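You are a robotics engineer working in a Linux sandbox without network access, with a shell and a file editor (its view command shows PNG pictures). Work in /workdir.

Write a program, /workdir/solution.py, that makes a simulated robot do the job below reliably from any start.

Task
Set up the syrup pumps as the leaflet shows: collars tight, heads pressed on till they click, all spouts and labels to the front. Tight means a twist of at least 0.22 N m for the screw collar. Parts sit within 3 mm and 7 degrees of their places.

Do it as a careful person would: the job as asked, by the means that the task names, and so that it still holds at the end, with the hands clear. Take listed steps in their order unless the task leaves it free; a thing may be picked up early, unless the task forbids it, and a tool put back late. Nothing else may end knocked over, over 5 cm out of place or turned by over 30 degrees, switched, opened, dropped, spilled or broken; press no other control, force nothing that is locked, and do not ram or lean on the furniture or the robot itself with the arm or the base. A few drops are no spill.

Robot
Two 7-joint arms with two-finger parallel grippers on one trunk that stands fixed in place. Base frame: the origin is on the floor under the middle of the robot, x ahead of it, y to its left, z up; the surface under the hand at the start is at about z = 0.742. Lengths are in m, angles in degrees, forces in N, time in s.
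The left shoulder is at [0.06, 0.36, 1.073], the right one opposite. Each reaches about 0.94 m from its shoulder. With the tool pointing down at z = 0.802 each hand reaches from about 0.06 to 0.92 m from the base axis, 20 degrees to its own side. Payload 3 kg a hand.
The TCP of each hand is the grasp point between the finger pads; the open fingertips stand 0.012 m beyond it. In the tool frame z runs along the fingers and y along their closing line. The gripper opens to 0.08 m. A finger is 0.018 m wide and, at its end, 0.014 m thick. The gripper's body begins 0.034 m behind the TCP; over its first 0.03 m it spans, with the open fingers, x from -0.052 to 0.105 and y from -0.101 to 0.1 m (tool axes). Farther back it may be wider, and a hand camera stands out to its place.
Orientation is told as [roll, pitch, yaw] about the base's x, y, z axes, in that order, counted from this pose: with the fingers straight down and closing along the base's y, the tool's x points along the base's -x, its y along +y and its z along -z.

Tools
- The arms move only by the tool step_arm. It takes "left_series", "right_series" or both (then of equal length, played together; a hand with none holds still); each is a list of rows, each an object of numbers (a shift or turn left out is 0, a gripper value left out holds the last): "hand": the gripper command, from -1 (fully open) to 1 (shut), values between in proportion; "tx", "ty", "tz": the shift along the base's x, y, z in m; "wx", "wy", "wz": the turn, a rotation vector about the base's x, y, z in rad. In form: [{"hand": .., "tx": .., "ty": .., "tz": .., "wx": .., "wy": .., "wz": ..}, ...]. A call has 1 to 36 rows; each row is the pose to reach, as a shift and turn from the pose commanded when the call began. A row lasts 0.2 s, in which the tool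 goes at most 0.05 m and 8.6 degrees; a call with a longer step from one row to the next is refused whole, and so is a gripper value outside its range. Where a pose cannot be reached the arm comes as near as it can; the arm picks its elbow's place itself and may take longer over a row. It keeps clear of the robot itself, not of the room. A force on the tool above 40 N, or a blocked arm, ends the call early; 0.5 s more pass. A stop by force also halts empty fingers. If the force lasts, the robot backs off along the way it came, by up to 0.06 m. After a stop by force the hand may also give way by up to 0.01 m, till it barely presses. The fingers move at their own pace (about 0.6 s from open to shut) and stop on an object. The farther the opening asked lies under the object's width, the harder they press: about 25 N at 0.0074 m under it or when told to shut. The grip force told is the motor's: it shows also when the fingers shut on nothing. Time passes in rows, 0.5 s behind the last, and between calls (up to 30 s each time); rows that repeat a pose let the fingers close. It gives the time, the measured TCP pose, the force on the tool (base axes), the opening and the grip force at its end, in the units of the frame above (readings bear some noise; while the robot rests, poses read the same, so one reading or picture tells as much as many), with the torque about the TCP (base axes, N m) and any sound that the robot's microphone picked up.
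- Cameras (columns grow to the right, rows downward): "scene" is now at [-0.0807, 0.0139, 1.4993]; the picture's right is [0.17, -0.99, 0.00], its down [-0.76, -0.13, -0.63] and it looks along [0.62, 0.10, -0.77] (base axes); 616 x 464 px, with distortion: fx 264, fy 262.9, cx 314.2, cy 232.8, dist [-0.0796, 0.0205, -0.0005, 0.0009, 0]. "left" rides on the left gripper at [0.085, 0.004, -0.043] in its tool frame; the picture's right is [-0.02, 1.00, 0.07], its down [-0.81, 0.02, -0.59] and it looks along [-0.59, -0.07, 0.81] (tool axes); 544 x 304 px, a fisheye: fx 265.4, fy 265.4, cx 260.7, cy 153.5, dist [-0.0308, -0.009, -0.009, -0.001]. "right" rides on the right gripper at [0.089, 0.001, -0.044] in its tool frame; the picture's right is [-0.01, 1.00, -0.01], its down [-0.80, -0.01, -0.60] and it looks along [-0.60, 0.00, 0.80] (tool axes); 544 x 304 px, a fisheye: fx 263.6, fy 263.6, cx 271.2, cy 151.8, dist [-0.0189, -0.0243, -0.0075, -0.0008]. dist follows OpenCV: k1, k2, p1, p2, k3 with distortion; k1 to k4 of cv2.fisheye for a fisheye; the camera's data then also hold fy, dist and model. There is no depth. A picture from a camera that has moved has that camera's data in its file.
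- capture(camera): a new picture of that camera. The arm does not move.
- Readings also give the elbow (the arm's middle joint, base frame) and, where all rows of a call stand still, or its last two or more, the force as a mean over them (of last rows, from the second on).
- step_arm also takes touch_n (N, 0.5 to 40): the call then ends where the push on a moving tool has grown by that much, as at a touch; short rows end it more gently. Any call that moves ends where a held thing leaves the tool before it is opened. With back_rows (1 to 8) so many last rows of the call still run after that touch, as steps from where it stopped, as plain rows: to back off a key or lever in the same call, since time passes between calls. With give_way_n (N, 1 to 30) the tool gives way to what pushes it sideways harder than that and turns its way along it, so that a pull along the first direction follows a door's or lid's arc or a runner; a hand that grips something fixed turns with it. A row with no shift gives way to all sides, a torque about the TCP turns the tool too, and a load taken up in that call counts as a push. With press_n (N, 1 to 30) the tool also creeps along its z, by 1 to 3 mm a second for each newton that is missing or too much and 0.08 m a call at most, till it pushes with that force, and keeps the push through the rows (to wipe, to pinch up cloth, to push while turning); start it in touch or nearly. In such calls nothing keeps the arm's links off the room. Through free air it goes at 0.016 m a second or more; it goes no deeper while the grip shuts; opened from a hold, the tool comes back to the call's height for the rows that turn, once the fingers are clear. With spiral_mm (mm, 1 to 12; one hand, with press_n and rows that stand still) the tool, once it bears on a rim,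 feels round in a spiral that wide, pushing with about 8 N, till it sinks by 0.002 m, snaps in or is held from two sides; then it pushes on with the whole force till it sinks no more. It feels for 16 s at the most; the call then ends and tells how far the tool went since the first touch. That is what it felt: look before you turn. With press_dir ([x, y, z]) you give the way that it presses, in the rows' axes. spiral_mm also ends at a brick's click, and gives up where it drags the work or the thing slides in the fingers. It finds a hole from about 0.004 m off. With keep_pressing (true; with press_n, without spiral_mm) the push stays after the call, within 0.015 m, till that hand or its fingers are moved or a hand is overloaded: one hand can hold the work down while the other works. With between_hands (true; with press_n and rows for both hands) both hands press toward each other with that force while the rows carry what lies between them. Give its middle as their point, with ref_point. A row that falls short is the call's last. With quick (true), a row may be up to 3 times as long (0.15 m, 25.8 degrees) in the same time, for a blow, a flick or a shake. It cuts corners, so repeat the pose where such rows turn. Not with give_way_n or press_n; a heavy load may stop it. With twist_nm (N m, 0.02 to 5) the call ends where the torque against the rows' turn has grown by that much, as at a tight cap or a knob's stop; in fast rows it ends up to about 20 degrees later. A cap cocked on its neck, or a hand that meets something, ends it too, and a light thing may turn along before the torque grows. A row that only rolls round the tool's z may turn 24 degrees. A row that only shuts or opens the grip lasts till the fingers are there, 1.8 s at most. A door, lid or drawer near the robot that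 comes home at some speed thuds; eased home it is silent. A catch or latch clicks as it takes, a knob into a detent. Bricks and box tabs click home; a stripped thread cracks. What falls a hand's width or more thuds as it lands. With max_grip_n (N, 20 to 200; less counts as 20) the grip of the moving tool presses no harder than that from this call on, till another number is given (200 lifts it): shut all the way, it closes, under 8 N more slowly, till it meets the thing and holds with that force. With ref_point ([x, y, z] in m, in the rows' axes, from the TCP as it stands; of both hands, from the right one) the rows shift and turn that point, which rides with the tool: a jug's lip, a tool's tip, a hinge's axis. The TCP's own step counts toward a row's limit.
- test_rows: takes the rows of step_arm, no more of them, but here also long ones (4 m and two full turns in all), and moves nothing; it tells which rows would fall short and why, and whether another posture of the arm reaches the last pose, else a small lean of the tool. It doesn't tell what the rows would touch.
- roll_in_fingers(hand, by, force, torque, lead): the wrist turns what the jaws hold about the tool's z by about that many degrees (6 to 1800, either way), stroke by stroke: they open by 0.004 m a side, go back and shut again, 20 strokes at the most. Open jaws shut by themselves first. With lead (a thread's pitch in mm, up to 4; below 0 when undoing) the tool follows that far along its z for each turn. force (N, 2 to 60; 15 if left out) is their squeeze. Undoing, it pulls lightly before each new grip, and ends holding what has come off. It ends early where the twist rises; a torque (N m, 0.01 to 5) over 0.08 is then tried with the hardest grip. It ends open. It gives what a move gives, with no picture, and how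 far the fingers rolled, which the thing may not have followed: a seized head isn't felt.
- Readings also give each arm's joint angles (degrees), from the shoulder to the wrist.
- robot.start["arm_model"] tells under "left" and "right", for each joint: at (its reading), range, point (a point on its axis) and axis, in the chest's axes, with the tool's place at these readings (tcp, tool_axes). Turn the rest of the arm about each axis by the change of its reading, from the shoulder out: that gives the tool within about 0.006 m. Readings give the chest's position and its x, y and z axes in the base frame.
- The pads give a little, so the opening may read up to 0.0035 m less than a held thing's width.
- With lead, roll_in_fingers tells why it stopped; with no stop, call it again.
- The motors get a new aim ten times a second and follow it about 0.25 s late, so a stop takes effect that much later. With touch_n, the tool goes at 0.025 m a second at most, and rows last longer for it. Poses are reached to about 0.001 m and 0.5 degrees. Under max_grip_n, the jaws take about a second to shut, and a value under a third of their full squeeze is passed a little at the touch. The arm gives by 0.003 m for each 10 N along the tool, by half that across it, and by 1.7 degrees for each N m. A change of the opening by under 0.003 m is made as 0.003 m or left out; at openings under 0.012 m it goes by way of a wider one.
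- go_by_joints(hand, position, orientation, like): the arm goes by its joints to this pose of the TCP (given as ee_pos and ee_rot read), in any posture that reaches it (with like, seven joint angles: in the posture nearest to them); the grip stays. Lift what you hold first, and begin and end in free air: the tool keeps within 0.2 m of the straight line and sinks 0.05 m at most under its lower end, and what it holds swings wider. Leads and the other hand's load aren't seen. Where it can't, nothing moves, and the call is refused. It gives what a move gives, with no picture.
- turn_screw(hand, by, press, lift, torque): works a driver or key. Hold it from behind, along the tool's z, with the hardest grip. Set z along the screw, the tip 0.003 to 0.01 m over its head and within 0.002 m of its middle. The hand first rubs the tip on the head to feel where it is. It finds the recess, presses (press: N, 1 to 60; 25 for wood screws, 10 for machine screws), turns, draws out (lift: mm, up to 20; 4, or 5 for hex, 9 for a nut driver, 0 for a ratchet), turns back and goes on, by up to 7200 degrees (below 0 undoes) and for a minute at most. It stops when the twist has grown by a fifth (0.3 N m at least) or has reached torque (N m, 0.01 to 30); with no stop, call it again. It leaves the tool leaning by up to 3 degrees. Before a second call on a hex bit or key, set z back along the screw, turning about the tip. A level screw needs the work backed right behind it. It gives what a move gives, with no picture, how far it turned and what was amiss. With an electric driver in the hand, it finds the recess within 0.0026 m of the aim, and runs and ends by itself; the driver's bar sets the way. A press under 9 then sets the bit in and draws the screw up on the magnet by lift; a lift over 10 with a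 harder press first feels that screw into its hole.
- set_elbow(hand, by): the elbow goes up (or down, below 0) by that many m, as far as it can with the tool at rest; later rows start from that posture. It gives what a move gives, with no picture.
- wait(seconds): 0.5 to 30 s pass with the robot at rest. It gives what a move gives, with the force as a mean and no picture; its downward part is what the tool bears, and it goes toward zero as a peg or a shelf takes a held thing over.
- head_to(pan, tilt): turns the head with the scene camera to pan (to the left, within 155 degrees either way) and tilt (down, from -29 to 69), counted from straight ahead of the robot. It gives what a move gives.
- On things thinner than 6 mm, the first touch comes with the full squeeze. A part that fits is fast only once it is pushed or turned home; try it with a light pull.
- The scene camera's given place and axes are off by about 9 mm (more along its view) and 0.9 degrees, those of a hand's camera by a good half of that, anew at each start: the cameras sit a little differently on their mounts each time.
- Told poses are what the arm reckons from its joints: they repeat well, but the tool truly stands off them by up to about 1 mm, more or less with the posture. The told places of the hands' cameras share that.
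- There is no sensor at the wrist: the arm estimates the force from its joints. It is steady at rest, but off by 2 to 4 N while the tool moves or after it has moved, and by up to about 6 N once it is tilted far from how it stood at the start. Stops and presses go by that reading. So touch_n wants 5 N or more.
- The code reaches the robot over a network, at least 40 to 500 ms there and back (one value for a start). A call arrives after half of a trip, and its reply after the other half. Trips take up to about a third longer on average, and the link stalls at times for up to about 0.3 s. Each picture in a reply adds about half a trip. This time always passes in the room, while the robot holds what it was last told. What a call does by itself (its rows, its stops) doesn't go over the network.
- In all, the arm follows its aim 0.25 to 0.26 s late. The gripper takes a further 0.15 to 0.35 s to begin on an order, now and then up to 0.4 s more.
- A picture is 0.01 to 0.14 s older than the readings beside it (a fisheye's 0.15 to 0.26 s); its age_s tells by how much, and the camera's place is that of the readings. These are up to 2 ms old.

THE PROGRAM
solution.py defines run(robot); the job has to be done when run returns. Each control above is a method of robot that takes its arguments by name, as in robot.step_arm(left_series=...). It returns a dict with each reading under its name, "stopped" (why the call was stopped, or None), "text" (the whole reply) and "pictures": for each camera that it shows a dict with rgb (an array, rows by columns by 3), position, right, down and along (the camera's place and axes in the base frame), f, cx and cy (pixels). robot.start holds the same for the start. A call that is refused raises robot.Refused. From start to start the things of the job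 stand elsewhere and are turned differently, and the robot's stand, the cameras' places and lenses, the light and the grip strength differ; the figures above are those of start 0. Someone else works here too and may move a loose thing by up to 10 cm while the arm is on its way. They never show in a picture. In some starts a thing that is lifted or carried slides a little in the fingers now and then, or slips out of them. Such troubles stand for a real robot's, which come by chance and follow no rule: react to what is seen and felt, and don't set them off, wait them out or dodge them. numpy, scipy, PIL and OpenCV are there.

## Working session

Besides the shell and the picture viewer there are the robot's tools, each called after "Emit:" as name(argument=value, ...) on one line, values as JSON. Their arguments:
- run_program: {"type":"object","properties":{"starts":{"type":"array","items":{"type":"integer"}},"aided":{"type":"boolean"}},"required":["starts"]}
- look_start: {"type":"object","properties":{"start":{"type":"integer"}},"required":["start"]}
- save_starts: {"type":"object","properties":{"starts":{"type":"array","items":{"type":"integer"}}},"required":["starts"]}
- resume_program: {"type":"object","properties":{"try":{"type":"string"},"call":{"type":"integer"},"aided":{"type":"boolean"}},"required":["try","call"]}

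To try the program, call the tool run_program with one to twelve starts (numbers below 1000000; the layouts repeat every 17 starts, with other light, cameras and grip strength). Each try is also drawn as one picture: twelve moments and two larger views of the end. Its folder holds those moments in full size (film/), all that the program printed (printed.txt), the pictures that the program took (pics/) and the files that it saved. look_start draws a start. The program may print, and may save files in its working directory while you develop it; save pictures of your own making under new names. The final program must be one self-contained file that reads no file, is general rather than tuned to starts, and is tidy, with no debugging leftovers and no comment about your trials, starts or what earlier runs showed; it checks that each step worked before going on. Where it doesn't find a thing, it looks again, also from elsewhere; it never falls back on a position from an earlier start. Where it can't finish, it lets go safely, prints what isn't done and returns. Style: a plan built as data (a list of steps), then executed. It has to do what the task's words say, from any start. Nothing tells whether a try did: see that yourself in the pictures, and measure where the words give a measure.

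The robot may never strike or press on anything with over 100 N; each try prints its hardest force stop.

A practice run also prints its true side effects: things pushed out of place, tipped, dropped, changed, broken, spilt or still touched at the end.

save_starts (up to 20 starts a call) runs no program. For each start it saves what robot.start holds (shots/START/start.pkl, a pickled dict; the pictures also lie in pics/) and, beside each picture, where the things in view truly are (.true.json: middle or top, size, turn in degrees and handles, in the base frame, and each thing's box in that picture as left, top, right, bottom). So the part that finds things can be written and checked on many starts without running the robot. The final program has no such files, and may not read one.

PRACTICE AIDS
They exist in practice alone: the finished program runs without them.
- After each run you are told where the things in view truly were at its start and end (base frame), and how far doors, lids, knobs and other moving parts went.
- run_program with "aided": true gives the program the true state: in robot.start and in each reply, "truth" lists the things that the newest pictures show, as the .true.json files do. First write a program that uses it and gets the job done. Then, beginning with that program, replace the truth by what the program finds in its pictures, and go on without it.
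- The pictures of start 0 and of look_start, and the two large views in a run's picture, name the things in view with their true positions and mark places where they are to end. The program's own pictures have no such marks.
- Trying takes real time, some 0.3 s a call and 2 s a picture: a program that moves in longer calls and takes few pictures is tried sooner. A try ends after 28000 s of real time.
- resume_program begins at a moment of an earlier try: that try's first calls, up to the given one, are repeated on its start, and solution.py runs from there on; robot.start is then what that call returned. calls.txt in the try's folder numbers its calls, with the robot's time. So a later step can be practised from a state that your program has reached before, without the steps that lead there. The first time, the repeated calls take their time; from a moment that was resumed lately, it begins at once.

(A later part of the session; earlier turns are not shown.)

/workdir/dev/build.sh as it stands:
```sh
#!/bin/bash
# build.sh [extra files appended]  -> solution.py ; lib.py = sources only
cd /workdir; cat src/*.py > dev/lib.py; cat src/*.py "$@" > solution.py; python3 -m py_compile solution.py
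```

```bash
cd /workdir && cp -r src tmp/src_ctx12 && dev/build.sh dev/log.py && cat dev/log.py
```

```text
# ---- development logging
import re, pickle, time, traceback
np.set_printoptions(suppress=True, precision=4, linewidth=200)
LOG = []; TRUTH = {}; _out = open('log.txt', 'w'); _print = print; SNAPS = []
def note(*a): _print(f'[{len(LOG)}]', *a, file=_out, flush=True)
def print(*a):
    note('##', *a)
    import sys
    if sys.exc_info()[0] in (ValueError, IndexError): note(traceback.format_exc()); _print('EXC', a[0])
    if not str(a[0]).startswith(('seat', 'tigh', 'press', 'check')): _print(*[str(x)[:150] for x in a])
def _err(b):
    c = [t for t in TRUTH.get('t') or [] if t['name'].endswith(b.kind) and (not b.flavour or b.flavour in t['name'])]
    if not c: return ''
    t = min(c, key=lambda t: np.linalg.norm(b.middle - t['centre'])); per = {'trough': 180, 'stem': 1e-9, 'collar': 1e-9}.get(b.kind, 360)
    return 'err %.1f %.1f %.1f yaw %.0f tilt %.0f/%.0f' % (*(b.middle - t['centre']) * 1e3, (heading(-b.pose[:3, 1]) - t['yaw'] + per / 2) % per - per / 2, angle_between(b.pose[:3, 2], Z), t['tilt'])
def _wrap(owner, name, after=None, before=None):
    old = globals()[name] if owner is None else getattr(owner, name)
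    def new(*a, **k):
        if before: before(*a, **k)
        r = old(*a, **k)
        if after: after(r, *a, **k)
        return r
    globals().__setitem__(name, new) if owner is None else setattr(owner, name, new)
def _called(r, s, name, **k):
    d = dict(r)
    if d.get('pictures'): d['pictures'] = {c: {**p, 'rgb': cv2.imencode('.png', np.asarray(p['rgb'], np.uint8))[1]} for c, p in d['pictures'].items()}
    d.pop('arm_model', None); d['text'] = '\n'.join(l for l in d['text'].split('\n') if 'hardest press' not in l and not l.startswith(('left', 'right', 'chest', 'head pan', 't:', 'truth', 'stops so far', 'the hardest', 'hardest')))
    LOG.append((name, k, d))
    if name == 'capture': TRUTH['t'] = r.get('truth')
    h = k.get('hand') or ('left' if 'left_series' in k else 'right')
    if d['text'].strip() and name not in ('capture', 'wait'): note('   ', name, h, np.array(r[h + '_ee_pos']), 'F', r[h + '_wrist_force'], re.sub(r' \(.*asked; the commanded.*got', ' touch', d['text']).replace('\n', ' | ')[:110])
_wrap(Link, 'call', _called)
_wrap(Arm, 'picture', lambda v, a: setattr(v, 'call', len(LOG)))
M = []; _wrap(None, 'fit', lambda r, *a, **k: M.append(round(r, 2)))
def _snap(tag, w, part, views): SNAPS.append((len(LOG), tag, [(b.kind, b.flavour, b.pose, b.scale, b.steady, b.fast, b.lost, b.tint) for b in w.known], w.known.index(part) if part in w.known else None, [v.call for v in views], {k: w.known.index(b) for j in JOBS for k, b in j.chosen.items()}, len(STEPS) - 1))
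def _soft(owner, name, text, views):
    old = getattr(owner, name)
    def new(s, *a, **k):
        part = a[0].load if isinstance(a[0], Arm) else a[0]; p0 = part.pose; _snap(name, getattr(s, 'world', s), part, views(*a)); M.clear(); r = None
        try:
            r = old(s, *a, **k); return r
        finally: note('  ', name, r if r is not None else '', text(part), 'moved %.1f %.1f' % (gap_between(p0, part.pose)[0] * 1e3, gap_between(p0, part.pose)[1]), _err(part))
    setattr(owner, name, new)
_m = lambda p: ' '.join(map(str, M[:3])) + (f' max {max(M)}' if len(M) > 3 else '')
_wrap(None, 'print_score', lambda r, *a: M.append(round(r, 2))); _wrap(None, 'seems_gone', lambda r, b, *a, **k: r and note('   seems gone', b.kind))
_soft(World, 'confirm', _m, lambda b, v: v); _soft(World, 'remeasure', _m, lambda b, v: v); _soft(Hands, 'measure_load', _m, lambda a, *d, **k: [type('V', (), {'call': len(LOG) + 1})]); _soft(Rig, 'find_print', lambda p: ' '.join(map(str, M[-4:])), lambda b, v: v)
_soft(Rig, 'search_for', lambda p: '', lambda b, v, r: v); _wrap(Rig, 'search_for', lambda r, s, p, *a: note('   ->', p.middle.round(3)))
_wrap(Planner, 'legs', lambda r, s, p, *a, **k: note('   legs', [(l.arm.side, round(l.grip.width * 1e3), round(l.grip.cost, 1), 'rough' if l.grip.rough else 'lean', round(angle_between((l.place @ l.grip.tool)[:3, 2], -Z)), l.place[:3, 3].round(3).tolist()) for l in r[0]], r[1], 'from', p.middle.round(3)))
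JOBS = []; STEPS = []; _wrap(Job, '__init__', lambda r, s, rig: JOBS.append(s))
class Budget(BaseException): pass
LIMIT = [450, 2400]; BEGAN = [0]
def _step(s, step): STEPS.append(step); BEGAN[0] = len(LOG); _snap('step', s.world, None, []); note('STEP', step, 't', round(s.rig.link.readings['t']), 'cpu', round(time.process_time()))
_wrap(Job, 'carry_out', before=_step); _wrap(Job, 'recover', lambda r, s, step: (_snap('recovered', s.world, None, []), note('   recovered')))
_carry = Job.carry_out; SPENT = []
def _budgeted(s, step):
    if step in SPENT: return False
    try: return _carry(s, step)
    except Budget: SPENT.append(step); print('BUDGET', step); s.recover(step); return False
Job.carry_out = _budgeted
_wrap(Hands, 'lower', lambda r, s, a, g: note('   lowered', ((a.load.pose - g)[:3, 3] * 1e3).round(1)))
TQ = []; _wrap(Arm, 'roll', lambda r, a, *n: TQ.append(f'{np.mean(r):.2f}'))
_sound = Hands.sound
def _sounded(a, d):
    r = _sound(a, d); c = min(RIGS[0].world.bodies('stem'), key=lambda b: np.linalg.norm(b.middle - a.pose[:3, 3])); note('   sounded %.1f over the stem foot' % ((r - c.pose[2, 3]) * 1e3 / c.scale)); return r
Hands.sound = staticmethod(_sounded)
_wind = Hands.wind_up
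def _wound(a): TQ.clear(); r = _wind(a); note('   wind_up %.2f:' % r, *TQ); return r
Hands.wind_up = staticmethod(_wound)
_call = Link.call
def _refusable(s, name, **k):
    if LIMIT and len(LOG) > LIMIT[1]: LIMIT.clear(); raise RuntimeError('dev budget')
    if LIMIT and len(LOG) - BEGAN[0] > LIMIT[0] and STEPS: BEGAN[0] = len(LOG); raise Budget()
    try: return _call(s, name, **k)
    except Refusal as e: REFUSED.append(len(LOG)); note('   REFUSED', k.get('hand'), np.round(k.get('position', 0), 2), str(e)[:90]); raise
Link.call = _refusable; REFUSED = []
_wrap(Rig, 'find_rack', lambda r, *a: note('rack merit', M[-1])); _wrap(World, 'find_rack', lambda r, *a: note('rack merits', sorted(M[-21:])[::-1][:6]))
RIGS = []; _wrap(Rig, '__init__', lambda r, s, robot: RIGS.append(s))
def _surveyed(r, s, *a):
    w = s.world; T = {}
    for n, k, d in LOG:
        for t in d.get('truth') or []: T[t['name'], tuple(np.round(t['centre'], 2))] = t
    TRUTH['t'] = list(T.values()); note('table', round(w.table, 4), [t['foot_top_z'][0] for t in T.values() if 'bottle' in t['name']][:1], 'scale', round(w.scale, 3)); _snap('survey', w, None, [])
    for b in w.known: note('  ', b.flavour or '', b.kind, b.middle.round(3), _err(b))
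_wrap(Rig, 'survey', _surveyed)
_run = run
def run(robot):
    try: _run(robot)
    except Exception: print(traceback.format_exc()[-140:]); note(traceback.format_exc())
    finally:
        r = RIGS[0]; note('END cpu', round(time.process_time()))
        pickle.dump({'start': dict(robot.start), 'log': LOG, 'snaps': SNAPS, 'world': (r.world.table, r.world.scale, r.world.outline, r.world.bare), 'homes': [a.home for a in r.arms], 'refused': REFUSED, 'mounts': {a.side: (a.mount.error, a.mount.table_tint) for a in r.arms}}, open('log.pkl', 'wb'))
```

Emit:
run_program(starts=[102,103,104,105,106,107,108,109,110,111,112,113], aided=true)

```text
start 102: the program ran to its end; ended at 2462 s after 950 calls; force stops 0; side effects: none; picture: runs/043_start102/film.png
truly, at the start (base frame, m): drip trough middle [0.466, 0.083, 0.751], turned -119.0 degrees; maple plate middle [0.507, -0.333, 0.766], turned 76.0 degrees; maple bottle middle [0.527, 0.37, 0.801], turned -88.0 degrees; pump stem middle [0.644, -0.171, 0.826], turned 5.0 degrees; berry plate middle [0.526, -0.257, 0.766], turned -104.0 degrees; berry bottle middle [0.514, 0.239, 0.801], turned -85.0 degrees; pump stem middle [0.627, -0.227, 0.826], turned -154.0 degrees; honey plate middle [0.546, -0.181, 0.766], turned -104.0 degrees; honey bottle middle [0.623, 0.523, 0.801], turned -78.0 degrees; pump stem middle [0.61, -0.283, 0.826], turned 8.0 degrees; screw collar middle [0.458, -0.074, 0.752], turned -87.0 degrees; pump head middle [0.688, 0.386, 0.767], turned -88.0 degrees; screw collar middle [0.399, -0.149, 0.752], turned -126.0 degrees; pump head middle [0.673, 0.308, 0.767], turned -94.0 degrees; screw collar middle [0.433, -0.249, 0.752], turned 97.0 degrees; pump head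 middle [0.718, 0.191, 0.755], turned 97.0 degrees
truly, at the end (base frame, m): drip trough middle [0.558, 0.042, 0.758], turned -99.0 degrees; maple plate middle [0.612, 0.118, 0.767], turned -99.0 degrees; maple bottle middle [0.663, 0.108, 0.808], turned -99.0 degrees; pump stem middle [0.636, -0.056, 0.836], turned 12.0 degrees; berry plate middle [0.599, 0.034, 0.767], turned -99.0 degrees; berry bottle middle [0.65, 0.026, 0.808], turned -99.0 degrees; pump stem middle [0.65, 0.027, 0.836], turned -145.0 degrees; honey plate middle [0.584, -0.049, 0.767], turned -99.0 degrees; honey bottle middle [0.636, -0.057, 0.808], turned -99.0 degrees; pump stem middle [0.662, 0.108, 0.836], turned 50.0 degrees; screw collar middle [0.636, -0.057, 0.865], turned 180.0 degrees; pump head middle [0.619, 0.032, 0.916], turned -100.0 degrees; screw collar middle [0.663, 0.108, 0.865], turned -155.0 degrees; pump head middle [0.631, 0.113, 0.916], turned -99.0 degrees; screw collar middle [0.65, 0.026, 0.865], turned 19.0 degrees; pump head middle [0.605, -0.052, 0.916], turned -99.0 degrees
All steps are done.

start 103: the program ran to its end; ended at 1957 s after 872 calls; force stops 0; side effects: none; picture: runs/043_start103/film.png
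truly, at the start (base frame, m): drip trough middle [0.554, 0.156, 0.754], turned 100.0 degrees; maple plate middle [0.64, -0.046, 0.768], turned 83.0 degrees; maple bottle middle [0.569, 0.35, 0.802], turned -22.0 degrees; pump stem middle [0.89, -0.058, 0.826], turned -59.0 degrees; berry plate middle [0.631, -0.114, 0.768], turned 83.0 degrees; berry bottle middle [0.656, 0.63, 0.802], turned 116.0 degrees; pump stem middle [0.865, -0.108, 0.826], turned -149.0 degrees; honey plate middle [0.622, -0.187, 0.768], turned 81.0 degrees; honey bottle middle [0.533, 0.597, 0.802], turned 30.0 degrees; pump stem middle [0.84, -0.159, 0.826], turned 2.0 degrees; screw collar middle [0.565, -0.014, 0.755], turned -90.0 degrees; pump head middle [0.7, 0.538, 0.77], turned -112.0 degrees; screw collar middle [0.55, -0.085, 0.755], turned -101.0 degrees; pump head middle [0.665, 0.476, 0.77], turned -114.0 degrees; screw collar middle [0.563, -0.146, 0.755], turned -79.0 degrees; pump head middle [0.799, 0.324, 0.757], turned 31.0 degrees
truly, at the end (base frame, m): drip trough middle [0.648, 0.18, 0.76], turned 92.0 degrees; maple plate middle [0.684, 0.263, 0.769], turned -87.0 degrees; maple bottle middle [0.733, 0.266, 0.808], turned -88.0 degrees; pump stem middle [0.886, 0.024, 0.756], turned -138.0 degrees; berry plate middle [0.688, 0.183, 0.769], turned -87.0 degrees; berry bottle middle [0.738, 0.185, 0.808], turned -87.0 degrees; pump stem middle [0.737, 0.185, 0.836], turned -129.0 degrees; honey plate middle [0.692, 0.102, 0.769], turned -87.0 degrees; honey bottle middle [0.741, 0.104, 0.808], turned -87.0 degrees; pump stem middle [0.734, 0.266, 0.836], turned 71.0 degrees; screw collar middle [0.565, -0.014, 0.755], turned -90.0 degrees; pump head middle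 [0.707, 0.183, 0.913], turned -87.0 degrees; screw collar middle [0.733, 0.266, 0.864], turned -54.0 degrees; pump head middle [0.703, 0.265, 0.913], turned -88.0 degrees; screw collar middle [0.738, 0.185, 0.864], turned -1.0 degrees; pump head middle [0.799, 0.324, 0.757], turned 31.0 degrees
Not done: seat the stem (bay 3); seat the collar (bay 3); tighten the collar (bay 3); seat the head (bay 3); press the head (bay 3); check the honey b

start 104: the program ran to its end; ended at 2701 s after 1191 calls; force stops 0; side effects: none; picture: runs/043_start104/film.png
truly, at the start (base frame, m): drip trough middle [0.429, 0.032, 0.756], turned 100.0 degrees; maple plate middle [0.555, -0.253, 0.771], turned 101.0 degrees; maple bottle middle [0.338, 0.355, 0.808], turned -158.0 degrees; pump stem middle [0.778, -0.068, 0.833], turned -157.0 degrees; berry plate middle [0.568, -0.322, 0.771], turned -79.0 degrees; berry bottle middle [0.415, 0.232, 0.808], turned 152.0 degrees; pump stem middle [0.76, -0.126, 0.833], turned 141.0 degrees; honey plate middle [0.54, -0.174, 0.771], turned -79.0 degrees; honey bottle middle [0.347, 0.174, 0.808], turned -64.0 degrees; pump stem middle [0.742, -0.183, 0.833], turned -118.0 degrees; screw collar middle [0.453, -0.117, 0.757], turned -179.0 degrees; pump head middle [0.568, 0.465, 0.76], turned -127.0 degrees; screw collar middle [0.408, -0.2, 0.757], turned -125.0 degrees; pump head middle [0.628, 0.368, 0.771], turned 63.0 degrees; screw collar middle [0.429, -0.391, 0.757], turned 106.0 degrees; pump head middle [0.54, 0.309, 0.771], turned -119.0 degrees
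truly, at the end (base frame, m): drip trough middle [0.496, 0.055, 0.763], turned 98.0 degrees; maple plate middle [0.526, 0.145, 0.772], turned -82.0 degrees; maple bottle middle [0.578, 0.152, 0.815], turned -84.0 degrees; pump stem middle [0.602, -0.018, 0.844], turned -132.0 degrees; berry plate middle [0.537, 0.059, 0.772], turned -82.0 degrees; berry bottle middle [0.59, 0.067, 0.815], turned -82.0 degrees; pump stem middle [0.59, 0.067, 0.844], turned 157.0 degrees; honey plate middle [0.548, -0.027, 0.772], turned -82.0 degrees; honey bottle middle [0.602, -0.019, 0.815], turned -82.0 degrees; pump stem middle [0.578, 0.152, 0.844], turned -121.0 degrees; screw collar middle [0.602, -0.019, 0.874], turned 177.0 degrees; pump head middle [0.558, 0.063, 0.926], turned -82.0 degrees; screw collar middle [0.578, 0.152, 0.874], turned -165.0 degrees; pump head middle [0.569, -0.022, 0.926], turned -82.0 degrees; screw collar middle [0.59, 0.067, 0.874], turned 114.0 degrees; pump head middle [0.546, 0.148, 0.926], turned -83.0 degrees
All steps are done.

start 105: the program ran to its end; ended at 2204 s after 955 calls; force stops 0; side effects: none; picture: runs/043_start105/film.png
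truly, at the start (base frame, m): drip trough middle [0.429, 0.115, 0.757], turned 95.0 degrees; maple plate middle [0.544, -0.377, 0.771], turned 72.0 degrees; maple bottle middle [0.551, 0.458, 0.806], turned 97.0 degrees; pump stem middle [0.71, -0.208, 0.83], turned 163.0 degrees; berry plate middle [0.592, -0.23, 0.771], turned 72.0 degrees; berry bottle middle [0.59, 0.227, 0.806], turned 6.0 degrees; pump stem middle [0.715, -0.265, 0.83], turned -77.0 degrees; honey plate middle [0.568, -0.304, 0.771], turned 72.0 degrees; honey bottle middle [0.474, 0.365, 0.806], turned 168.0 degrees; pump stem middle [0.72, -0.323, 0.83], turned 45.0 degrees; screw collar middle [0.455, -0.092, 0.758], turned -71.0 degrees; pump head middle [0.664, 0.335, 0.773], turned -102.0 degrees; screw collar middle [0.452, -0.219, 0.758], turned -62.0 degrees; pump head middle [0.676, 0.28, 0.773], turned -111.0 degrees; screw collar middle [0.45, -0.402, 0.758], turned 106.0 degrees; pump head middle [0.725, 0.155, 0.76], turned 24.0 degrees
truly, at the end (base frame, m): drip trough middle [0.556, 0.001, 0.763], turned 91.0 degrees; maple plate middle [0.595, 0.085, 0.772], turned -89.0 degrees; maple bottle middle [0.646, 0.085, 0.812], turned -89.0 degrees; pump stem middle [0.646, 0.084, 0.84], turned -171.0 degrees; berry plate middle [0.597, 0.002, 0.772], turned -89.0 degrees; berry bottle middle [0.648, 0.002, 0.812], turned -89.0 degrees; pump stem middle [0.649, 0.002, 0.841], turned -54.0 degrees; honey plate middle [0.599, -0.081, 0.772], turned -89.0 degrees; honey bottle middle [0.649, -0.08, 0.812], turned -89.0 degrees; pump stem middle [0.649, -0.08, 0.841], turned 73.0 degrees; screw collar middle [0.649, -0.08, 0.869], turned -82.0 degrees; pump head middle [0.614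, 0.083, 0.919], turned -89.0 degrees; screw collar middle [0.648, 0.002, 0.869], turned -74.0 degrees; pump head middle [0.617, 0.001, 0.919], turned -89.0 degrees; screw collar middle [0.646, 0.085, 0.869], turned 70.0 degrees; pump head middle [0.618, -0.08, 0.919], turned -90.0 degrees
All steps are done.

start 106: the program ran to its end; ended at 2220 s after 1014 calls; force stops 0; side effects: none; picture: runs/043_start106/film.png
truly, at the start (base frame, m): drip trough middle [0.529, 0.153, 0.741], turned -110.0 degrees; maple plate middle [0.477, -0.338, 0.756], turned -112.0 degrees; maple bottle middle [0.434, 0.267, 0.792], turned 75.0 degrees; pump stem middle [0.674, -0.385, 0.817], turned 173.0 degrees; berry plate middle [0.417, -0.486, 0.756], turned -112.0 degrees; berry bottle middle [0.628, 0.36, 0.792], turned -16.0 degrees; pump stem middle [0.632, -0.426, 0.817], turned -154.0 degrees; honey plate middle [0.447, -0.412, 0.756], turned 68.0 degrees; honey bottle middle [0.678, -0.051, 0.792], turned -140.0 degrees; pump stem middle [0.59, -0.468, 0.817], turned 157.0 degrees; screw collar middle [0.374, -0.226, 0.742], turned 51.0 degrees; pump head middle [0.743, 0.248, 0.748], turned 127.0 degrees; screw collar middle [0.324, -0.319, 0.742], turned -76.0 degrees; pump head middle [0.666, 0.189, 0.757], turned -104.0 degrees; screw collar middle [0.294, -0.428, 0.742], turned 179.0 degrees; pump head middle [0.631, 0.126, 0.757], turned -109.0 degrees
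truly, at the end (base frame, m): drip trough middle [0.475, -0.101, 0.748], turned -100.0 degrees; maple plate middle [0.531, -0.025, 0.757], turned -100.0 degrees; maple bottle middle [0.583, -0.033, 0.799], turned -100.0 degrees; pump stem middle [0.556, -0.201, 0.828], turned 176.0 degrees; berry plate middle [0.517, -0.107, 0.757], turned -100.0 degrees; berry bottle middle [0.568, -0.117, 0.799], turned -100.0 degrees; pump stem middle [0.568, -0.117, 0.828], turned -149.0 degrees; honey plate middle [0.503, -0.192, 0.757], turned -99.0 degrees; honey bottle middle [0.555, -0.201, 0.799], turned -100.0 degrees; pump stem middle [0.583, -0.034, 0.828], turned 166.0 degrees; screw collar middle [0.555, -0.201, 0.857], turned -38.0 degrees; pump head middle [0.524, -0.195, 0.909], turned -99.0 degrees; screw collar middle [0.568, -0.117, 0.857], turned -123.0 degrees; pump head middle [0.536, -0.112, 0.909], turned -99.0 degrees; screw collar middle [0.583, -0.033, 0.857], turned -155.0 degrees; pump head middle [0.551, -0.028, 0.909], turned -99.0 degrees
All steps are done.

start 107: the program ran to its end; ended at 2282 s after 1020 calls; force stops 0; side effects: none; picture: runs/043_start107/film.png
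truly, at the start (base frame, m): drip trough middle [0.446, 0.147, 0.754], turned 97.0 degrees; maple plate middle [0.541, -0.205, 0.767], turned 56.0 degrees; maple bottle middle [0.445, 0.33, 0.8], turned -117.0 degrees; pump stem middle [0.716, -0.121, 0.823], turned 133.0 degrees; berry plate middle [0.459, -0.325, 0.767], turned 56.0 degrees; berry bottle middle [0.732, 0.183, 0.8], turned 90.0 degrees; pump stem middle [0.695, -0.171, 0.823], turned -164.0 degrees; honey plate middle [0.5, -0.265, 0.767], turned 56.0 degrees; honey bottle middle [0.608, 0.557, 0.8], turned -105.0 degrees; pump stem middle [0.675, -0.221, 0.823], turned -169.0 degrees; screw collar middle [0.44, -0.074, 0.755], turned 7.0 degrees; pump head middle [0.559, 0.35, 0.77], turned -89.0 degrees; screw collar middle [0.391, -0.252, 0.755], turned 73.0 degrees; pump head middle [0.586, 0.303, 0.77], turned -84.0 degrees; screw collar middle [0.357, -0.324, 0.755], turned 114.0 degrees; pump head middle [0.62, 0.22, 0.758], turned 122.0 degrees
truly, at the end (base frame, m): drip trough middle [0.531, 0.059, 0.76], turned 82.0 degrees; maple plate middle [0.58, 0.131, 0.768], turned -99.0 degrees; maple bottle middle [0.628, 0.124, 0.806], turned -98.0 degrees; pump stem middle [0.607, -0.027, 0.832], turned 140.0 degrees; berry plate middle [0.569, 0.054, 0.768], turned -97.0 degrees; berry bottle middle [0.617, 0.048, 0.806], turned -98.0 degrees; pump stem middle [0.617, 0.048, 0.832], turned -153.0 degrees; honey plate middle [0.559, -0.021, 0.768], turned -98.0 degrees; honey bottle middle [0.606, -0.028, 0.806], turned -98.0 degrees; pump stem middle [0.627, 0.124, 0.832], turned -157.0 degrees; screw collar middle [0.606, -0.028, 0.859], turned -93.0 degrees; pump head middle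 [0.598, 0.128, 0.906], turned -98.0 degrees; screw collar middle [0.617, 0.048, 0.859], turned -94.0 degrees; pump head middle [0.588, 0.053, 0.906], turned -98.0 degrees; screw collar middle [0.628, 0.124, 0.859], turned 109.0 degrees; pump head middle [0.578, -0.024, 0.906], turned -97.0 degrees
All steps are done.

start 108: the program ran to its end; ended at 2780 s after 1118 calls; force stops 0; side effects: ts collar2 was turned back after it was tightened; picture: runs/043_start108/film.png
truly, at the start (base frame, m): drip trough middle [0.403, 0.048, 0.749], turned -95.0 degrees; maple plate middle [0.44, -0.394, 0.762], turned 91.0 degrees; maple bottle middle [0.513, 0.22, 0.795], turned 96.0 degrees; pump stem middle [0.59, -0.214, 0.818], turned 34.0 degrees; berry plate middle [0.439, -0.25, 0.762], turned 89.0 degrees; berry bottle middle [0.591, 0.344, 0.795], turned 67.0 degrees; pump stem middle [0.582, -0.267, 0.818], turned -126.0 degrees; honey plate middle [0.439, -0.322, 0.762], turned 91.0 degrees; honey bottle middle [0.409, 0.217, 0.795], turned 25.0 degrees; pump stem middle [0.575, -0.321, 0.818], turned -161.0 degrees; screw collar middle [0.365, -0.103, 0.75], turned -126.0 degrees; pump head middle [0.704, 0.407, 0.752], turned -176.0 degrees; screw collar middle [0.365, -0.219, 0.75], turned 29.0 degrees; pump head middle [0.717, 0.299, 0.763], turned 82.0 degrees; screw collar middle [0.351, -0.349, 0.75], turned -124.0 degrees; pump head middle [0.632, 0.169, 0.752], turned -115.0 degrees
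truly, at the end (base frame, m): drip trough middle [0.499, 0.024, 0.755], turned -100.0 degrees; maple plate middle [0.549, 0.094, 0.763], turned -100.0 degrees; maple bottle middle [0.597, 0.085, 0.801], turned -100.0 degrees; pump stem middle [0.572, -0.068, 0.827], turned 56.0 degrees; berry plate middle [0.537, 0.017, 0.763], turned -99.0 degrees; berry bottle middle [0.584, 0.01, 0.801], turned -100.0 degrees; pump stem middle [0.584, 0.011, 0.827], turned -135.0 degrees; honey plate middle [0.523, -0.059, 0.763], turned -100.0 degrees; honey bottle middle [0.571, -0.067, 0.801], turned -100.0 degrees; pump stem middle [0.597, 0.085, 0.827], turned -169.0 degrees; screw collar middle [0.584, 0.01, 0.854], turned -14.0 degrees; pump head middle [0.556, 0.015, 0.9], turned -99.0 degrees; screw collar middle [0.571, -0.067, 0.854], turned -161.0 degrees; pump head middle [0.543, -0.063, 0.9], turned -99.0 degrees; screw collar middle [0.597, 0.085, 0.854], turned 18.0 degrees; pump head middle [0.568, 0.09, 0.9], turned -99.0 degrees
All steps are done.

start 109: the program ran to its end; ended at 2441 s after 986 calls; force stops 0; side effects: none; picture: runs/043_start109/film.png
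truly, at the start (base frame, m): drip trough middle [0.508, -0.015, 0.744], turned -107.0 degrees; maple plate middle [0.582, -0.485, 0.757], turned 107.0 degrees; maple bottle middle [0.773, 0.386, 0.79], turned -158.0 degrees; pump stem middle [0.817, -0.285, 0.812], turned 146.0 degrees; berry plate middle [0.541, -0.348, 0.757], turned 107.0 degrees; berry bottle middle [0.644, 0.105, 0.79], turned 54.0 degrees; pump stem middle [0.783, -0.327, 0.812], turned -55.0 degrees; honey plate middle [0.562, -0.417, 0.757], turned 107.0 degrees; honey bottle middle [0.623, 0.2, 0.79], turned -43.0 degrees; pump stem middle [0.749, -0.368, 0.812], turned 136.0 degrees; screw collar middle [0.492, -0.186, 0.745], turned -87.0 degrees; pump head middle [0.848, 0.208, 0.747], turned 63.0 degrees; screw collar middle [0.453, -0.303, 0.745], turned -144.0 degrees; pump head middle [0.793, 0.125, 0.759], turned -115.0 degrees; screw collar middle [0.395, -0.421, 0.745], turned 50.0 degrees; pump head middle [0.736, 0.075, 0.76], turned -82.0 degrees
truly, at the end (base frame, m): drip trough middle [0.617, -0.091, 0.749], turned -103.0 degrees; maple plate middle [0.67, -0.024, 0.758], turned -103.0 degrees; maple bottle middle [0.717, -0.034, 0.795], turned -103.0 degrees; pump stem middle [0.682, -0.184, 0.821], turned 133.0 degrees; berry plate middle [0.653, -0.099, 0.758], turned -103.0 degrees; berry bottle middle [0.7, -0.109, 0.795], turned -103.0 degrees; pump stem middle [0.7, -0.109, 0.821], turned -74.0 degrees; honey plate middle [0.637, -0.173, 0.758], turned -103.0 degrees; honey bottle middle [0.683, -0.183, 0.795], turned -103.0 degrees; pump stem middle [0.717, -0.034, 0.821], turned 155.0 degrees; screw collar middle [0.683, -0.183, 0.848], turned 41.0 degrees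; pump head middle [0.654, -0.177, 0.894], turned -102.0 degrees; screw collar middle [0.7, -0.109, 0.848], turned -49.0 degrees; pump head middle [0.671, -0.103, 0.894], turned -103.0 degrees; screw collar middle [0.717, -0.034, 0.848], turned -112.0 degrees; pump head middle [0.688, -0.029, 0.894], turned -101.0 degrees
All steps are done.

start 110: the program ran to its end; ended at 2132 s after 930 calls; force stops 0; side effects: none; picture: runs/043_start110/film.png
truly, at the start (base frame, m): drip trough middle [0.465, 0.09, 0.757], turned 80.0 degrees; maple plate middle [0.57, -0.238, 0.771], turned 98.0 degrees; maple bottle middle [0.515, 0.263, 0.805], turned 30.0 degrees; pump stem middle [0.739, -0.259, 0.827], turned -114.0 degrees; berry plate middle [0.58, -0.311, 0.771], turned -81.0 degrees; berry bottle middle [0.552, 0.46, 0.805], turned 97.0 degrees; pump stem middle [0.71, -0.305, 0.827], turned 148.0 degrees; honey plate middle [0.591, -0.384, 0.771], turned 98.0 degrees; honey bottle middle [0.595, 0.346, 0.805], turned -103.0 degrees; pump stem middle [0.681, -0.352, 0.827], turned -141.0 degrees; screw collar middle [0.48, -0.125, 0.758], turned -49.0 degrees; pump head middle [0.749, 0.424, 0.761], turned 99.0 degrees; screw collar middle [0.492, -0.247, 0.758], turned -47.0 degrees; pump head middle [0.671, 0.316, 0.761], turned -162.0 degrees; screw collar middle [0.478, -0.35, 0.758], turned -39.0 degrees; pump head middle [0.69, 0.157, 0.761], turned 37.0 degrees
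truly, at the end (base frame, m): drip trough middle [0.572, 0.013, 0.763], turned 86.0 degrees; maple plate middle [0.616, 0.089, 0.772], turned -93.0 degrees; maple bottle middle [0.665, 0.085, 0.81], turned -94.0 degrees; pump stem middle [0.654, -0.072, 0.837], turned -86.0 degrees; berry plate middle [0.61, 0.01, 0.772], turned -94.0 degrees; berry bottle middle [0.659, 0.006, 0.81], turned -94.0 degrees; pump stem middle [0.658, 0.006, 0.837], turned 153.0 degrees; honey plate middle [0.606, -0.069, 0.772], turned -94.0 degrees; honey bottle middle [0.654, -0.072, 0.81], turned -94.0 degrees; pump stem middle [0.665, 0.085, 0.837], turned -147.0 degrees; screw collar middle [0.659, 0.006, 0.865], turned 42.0 degrees; pump head middle [0.624, -0.07, 0.912], turned -94.0 degrees; screw collar middle [0.654, -0.072, 0.865], turned 45.0 degrees; pump head middle [0.635, 0.087, 0.912], turned -94.0 degrees; screw collar middle [0.665, 0.085, 0.865], turned 38.0 degrees; pump head middle [0.628, 0.008, 0.912], turned -94.0 degrees
All steps are done.

start 111: the program ran to its end; ended at 2132 s after 973 calls; force stops 0; side effects: none; picture: runs/043_start111/film.png
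truly, at the start (base frame, m): drip trough middle [0.379, 0.037, 0.744], turned -94.0 degrees; maple plate middle [0.596, -0.214, 0.758], turned -112.0 degrees; maple bottle middle [0.315, 0.352, 0.792], turned -84.0 degrees; pump stem middle [0.791, -0.089, 0.816], turned 114.0 degrees; berry plate middle [0.625, -0.144, 0.758], turned 68.0 degrees; berry bottle middle [0.35, 0.213, 0.792], turned -26.0 degrees; pump stem middle [0.768, -0.141, 0.816], turned 33.0 degrees; honey plate middle [0.567, -0.284, 0.758], turned -112.0 degrees; honey bottle middle [0.45, 0.363, 0.792], turned 106.0 degrees; pump stem middle [0.745, -0.193, 0.816], turned 152.0 degrees; screw collar middle [0.395, -0.129, 0.745], turned -125.0 degrees; pump head middle [0.537, 0.514, 0.747], turned 69.0 degrees; screw collar middle [0.394, -0.225, 0.745], turned 21.0 degrees; pump head middle [0.598, 0.396, 0.759], turned 130.0 degrees; screw collar middle [0.469, -0.373, 0.745], turned -103.0 degrees; pump head middle [0.565, 0.327, 0.753], turned -90.0 degrees
truly, at the end (base frame, m): drip trough middle [0.462, 0.057, 0.75], turned -79.0 degrees; maple plate middle [0.486, 0.144, 0.759], turned -78.0 degrees; maple bottle middle [0.535, 0.154, 0.798], turned -79.0 degrees; pump stem middle [0.567, -0.005, 0.826], turned 122.0 degrees; berry plate middle [0.501, 0.065, 0.759], turned -79.0 degrees; berry bottle middle [0.551, 0.074, 0.798], turned -79.0 degrees; pump stem middle [0.55, 0.074, 0.826], turned 34.0 degrees; honey plate middle [0.518, -0.015, 0.759], turned -79.0 degrees; honey bottle middle [0.567, -0.005, 0.798], turned -79.0 degrees; pump stem middle [0.535, 0.154, 0.826], turned 156.0 degrees; screw collar middle [0.551, 0.074, 0.854], turned -12.0 degrees; pump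 head middle [0.505, 0.148, 0.903], turned -79.0 degrees; screw collar middle [0.535, 0.154, 0.854], turned 103.0 degrees; pump head middle [0.537, -0.011, 0.903], turned -79.0 degrees; screw collar middle [0.567, -0.005, 0.854], turned 10.0 degrees; pump head middle [0.52, 0.068, 0.903], turned -79.0 degrees
All steps are done.

start 112: the program ran to its end; ended at 2297 s after 934 calls; force stops 0; side effects: none; picture: runs/043_start112/film.png
truly, at the start (base frame, m): drip trough middle [0.413, 0.187, 0.745], turned -78.0 degrees; maple plate middle [0.543, -0.143, 0.758], turned 86.0 degrees; maple bottle middle [0.419, 0.442, 0.791], turned -8.0 degrees; pump stem middle [0.659, 0.144, 0.814], turned 2.0 degrees; berry plate middle [0.548, -0.07, 0.758], turned 86.0 degrees; berry bottle middle [0.414, 0.69, 0.791], turned -63.0 degrees; pump stem middle [0.647, 0.091, 0.814], turned 73.0 degrees; honey plate middle [0.554, 0.003, 0.758], turned 86.0 degrees; honey bottle middle [0.329, 0.362, 0.791], turned 44.0 degrees; pump stem middle [0.636, 0.037, 0.814], turned -105.0 degrees; screw collar middle [0.361, 0.091, 0.746], turned -9.0 degrees; pump head middle [0.555, 0.596, 0.761], turned -74.0 degrees; screw collar middle [0.43, -0.001, 0.746], turned -80.0 degrees; pump head middle [0.578, 0.529, 0.761], turned -119.0 degrees; screw collar middle [0.446, -0.143, 0.746], turned 93.0 degrees; pump head middle [0.6, 0.406, 0.748], turned -20.0 degrees
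truly, at the end (base frame, m): drip trough middle [0.465, 0.229, 0.75], turned -80.0 degrees; maple plate middle [0.489, 0.312, 0.759], turned -80.0 degrees; maple bottle middle [0.536, 0.321, 0.797], turned -81.0 degrees; pump stem middle [0.564, 0.169, 0.824], turned -7.0 degrees; berry plate middle [0.503, 0.237, 0.759], turned -80.0 degrees; berry bottle middle [0.549, 0.244, 0.797], turned -80.0 degrees; pump stem middle [0.549, 0.245, 0.824], turned 65.0 degrees; honey plate middle [0.517, 0.159, 0.759], turned -80.0 degrees; honey bottle middle [0.564, 0.168, 0.797], turned -80.0 degrees; pump stem middle [0.536, 0.321, 0.824], turned -84.0 degrees; screw collar middle [0.536, 0.321, 0.851], turned 126.0 degrees; pump head middle [0.507, 0.316, 0.898], turned -79.0 degrees; screw collar middle [0.549, 0.244, 0.85], turned 77.0 degrees; pump head middle [0.52, 0.239, 0.898], turned -79.0 degrees; screw collar middle [0.564, 0.168, 0.851], turned -177.0 degrees; pump head middle [0.535, 0.163, 0.897], turned -80.0 degrees
All steps are done.

start 113: the program ran to its end; ended at 2088 s after 955 calls; force stops 0; side effects: none; picture: runs/043_start113/film.png
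truly, at the start (base frame, m): drip trough middle [0.501, 0.092, 0.749], turned 88.0 degrees; maple plate middle [0.567, -0.257, 0.763], turned -85.0 degrees; maple bottle middle [0.484, 0.347, 0.798], turned -52.0 degrees; pump stem middle [0.775, -0.145, 0.822], turned 83.0 degrees; berry plate middle [0.561, -0.193, 0.763], turned 97.0 degrees; berry bottle middle [0.556, 0.525, 0.798], turned 118.0 degrees; pump stem middle [0.745, -0.194, 0.822], turned -53.0 degrees; honey plate middle [0.574, -0.333, 0.763], turned -85.0 degrees; honey bottle middle [0.514, 0.25, 0.798], turned 87.0 degrees; pump stem middle [0.714, -0.242, 0.822], turned -71.0 degrees; screw collar middle [0.47, -0.132, 0.75], turned -26.0 degrees; pump head middle [0.672, 0.485, 0.764], turned -136.0 degrees; screw collar middle [0.456, -0.212, 0.75], turned -174.0 degrees; pump head middle [0.673, 0.38, 0.764], turned -43.0 degrees; screw collar middle [0.478, -0.3, 0.75], turned 24.0 degrees; pump head middle [0.709, 0.293, 0.764], turned 49.0 degrees
truly, at the end (base frame, m): drip trough middle [0.586, 0.096, 0.755], turned 91.0 degrees; maple plate middle [0.626, 0.098, 0.764], turned -89.0 degrees; maple bottle middle [0.677, 0.097, 0.804], turned -89.0 degrees; pump stem middle [0.678, 0.015, 0.832], turned 153.0 degrees; berry plate middle [0.625, 0.179, 0.764], turned -89.0 degrees; berry bottle middle [0.676, 0.179, 0.804], turned -89.0 degrees; pump stem middle [0.677, 0.098, 0.832], turned -58.0 degrees; honey plate middle [0.628, 0.015, 0.764], turned -89.0 degrees; honey bottle middle [0.678, 0.015, 0.804], turned -89.0 degrees; pump stem middle [0.675, 0.179, 0.832], turned -31.0 degrees; screw collar middle [0.677, 0.097, 0.86], turned -18.0 degrees; pump head middle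 [0.644, 0.178, 0.91], turned -89.0 degrees; screw collar middle [0.676, 0.179, 0.86], turned -107.0 degrees; pump head middle [0.646, 0.097, 0.91], turned -89.0 degrees; screw collar middle [0.678, 0.015, 0.86], turned -22.0 degrees; pump head middle [0.647, 0.014, 0.91], turned -89.0 degrees
All steps are done.
```

```bash
cd /workdir && dev/T 043 2>&1 | cut -c1-200 | head -90
```

```text
== 043_start102 [950] END cpu 193
[351] confirm False 0.01 moved 0.0 0.0 err -47.7 32.3 0.1 yaw 0 tilt 0/0
[351] ## seat collar (bay 1): collar is no longer where it was
[372] remeasure False 0.01 0.01 0.03 moved 0.0 0.0 err -47.7 32.3 0.1 yaw 0 tilt 0/0
[390] search_for moved 57.4 2.0 err -0.1 0.1 0.1 yaw -0 tilt 0/0
== 043_start103 [872] END cpu 231
[312] ## seat stem (bay 3): stem has slipped out of fingers
[365] search_for moved 164.1 85.3 err 0.1 0.1 0.4 yaw -0 tilt 83/83
[374] ## seat stem (bay 3): fingers can't get at stem
[400] ## seat stem (bay 3): fingers can't get at stem
[425] ## seat stem (bay 3): fingers can't get at stem
[450] ## seat stem (bay 3): fingers can't get at stem
[836] ## seat stem (bay 3): fingers can't get at stem
[865] ## seat stem (bay 3): fingers can't get at stem
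[872] ## Not done: seat stem (bay 3); seat collar (bay 3); tighten collar (bay 3); seat head (bay 3); press head (bay 3)
== 043_start104 [1191] END cpu 266
[131] ## seat honey plate (bay 3): plate has slipped out of fingers
[154] search_for moved 45.1 179.3 err 0.9 -0.3 -2.2 yaw 179 tilt 5/0
[170] ## seat honey plate (bay 3): plate has slipped out of fingers
[194] search_for moved 153.7 87.4 err 0.1 0.6 -0.4 yaw 180 tilt 88/88
[284] ## seat maple bottle (bay 1): bottle has slipped out of fingers
[312] search_for moved 51.5 123.3 err 1.0 -0.1 0.4 yaw 89 tilt 90/90
[660] confirm False 0.02 moved 0.0 0.0 err -27.0 79.2 1.0 yaw -0 tilt 0/0
[660] ## seat collar (bay 2): collar is no longer where it was
[683] remeasure False 0.01 0.01 0.01 moved 0.0 0.0 err -27.0 79.2 1.0 yaw -0 tilt 0/0
[699] search_for moved 84.0 18.8 err 0.5 -0.2 1.0 yaw -0 tilt 0/0
== 043_start105 [955] END cpu 181
[343] confirm False 0.02 moved 0.0 0.0 err -3.1 73.4 -0.9 yaw 0 tilt 0/0
[343] ## seat collar (bay 1): collar is no longer where it was
[367] remeasure False 0.02 0.02 0.02 moved 0.0 0.0 err -3.1 73.4 -0.9 yaw 0 tilt 0/0
[383] search_for moved 73.7 4.9 err 0.3 -0.3 -0.9 yaw -0 tilt 0/0
== 043_start106 [1014] END cpu 201
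== 043_start107 [1020] END cpu 164
[160] confirm False 0.2 moved 0.0 0.0 err -3.4 0.1 -0.3 yaw 0 tilt 0/0
== 043_start108 [1118] END cpu 199
[495] ## seat collar (bay 2): collar has slipped out of fingers
[525] search_for moved 57.6 16.0 err -0.5 0.4 -0.1 yaw -0 tilt 0/0
[808] confirm False 0.06 moved 0.0 0.0 err 56.0 -21.2 1.8 yaw 1 tilt 0/5
[808] ## seat head (bay 1): head is no longer where it was
[831] remeasure False 0.07 0.08 0.08 moved 0.0 0.0 err 56.0 -21.2 1.8 yaw 1 tilt 0/5
[853] search_for moved 59.6 5.1 err -0.5 0.4 0.2 yaw 0 tilt 5/5
== 043_start109 [986] END cpu 203
[61] ## seat trough (bay 2): trough has slipped out of fingers
[81] search_for moved 85.4 0.2 err 0.1 0.4 -0.1 yaw 0 tilt 0/0
== 043_start110 [930] END cpu 160
[623] confirm False 0.13 moved 0.0 0.0 err 3.4 0.0 -2.3 yaw 0 tilt 0/0
== 043_start111 [973] END cpu 175
== 043_start112 [934] END cpu 167
== 043_start113 [955] END cpu 161
```

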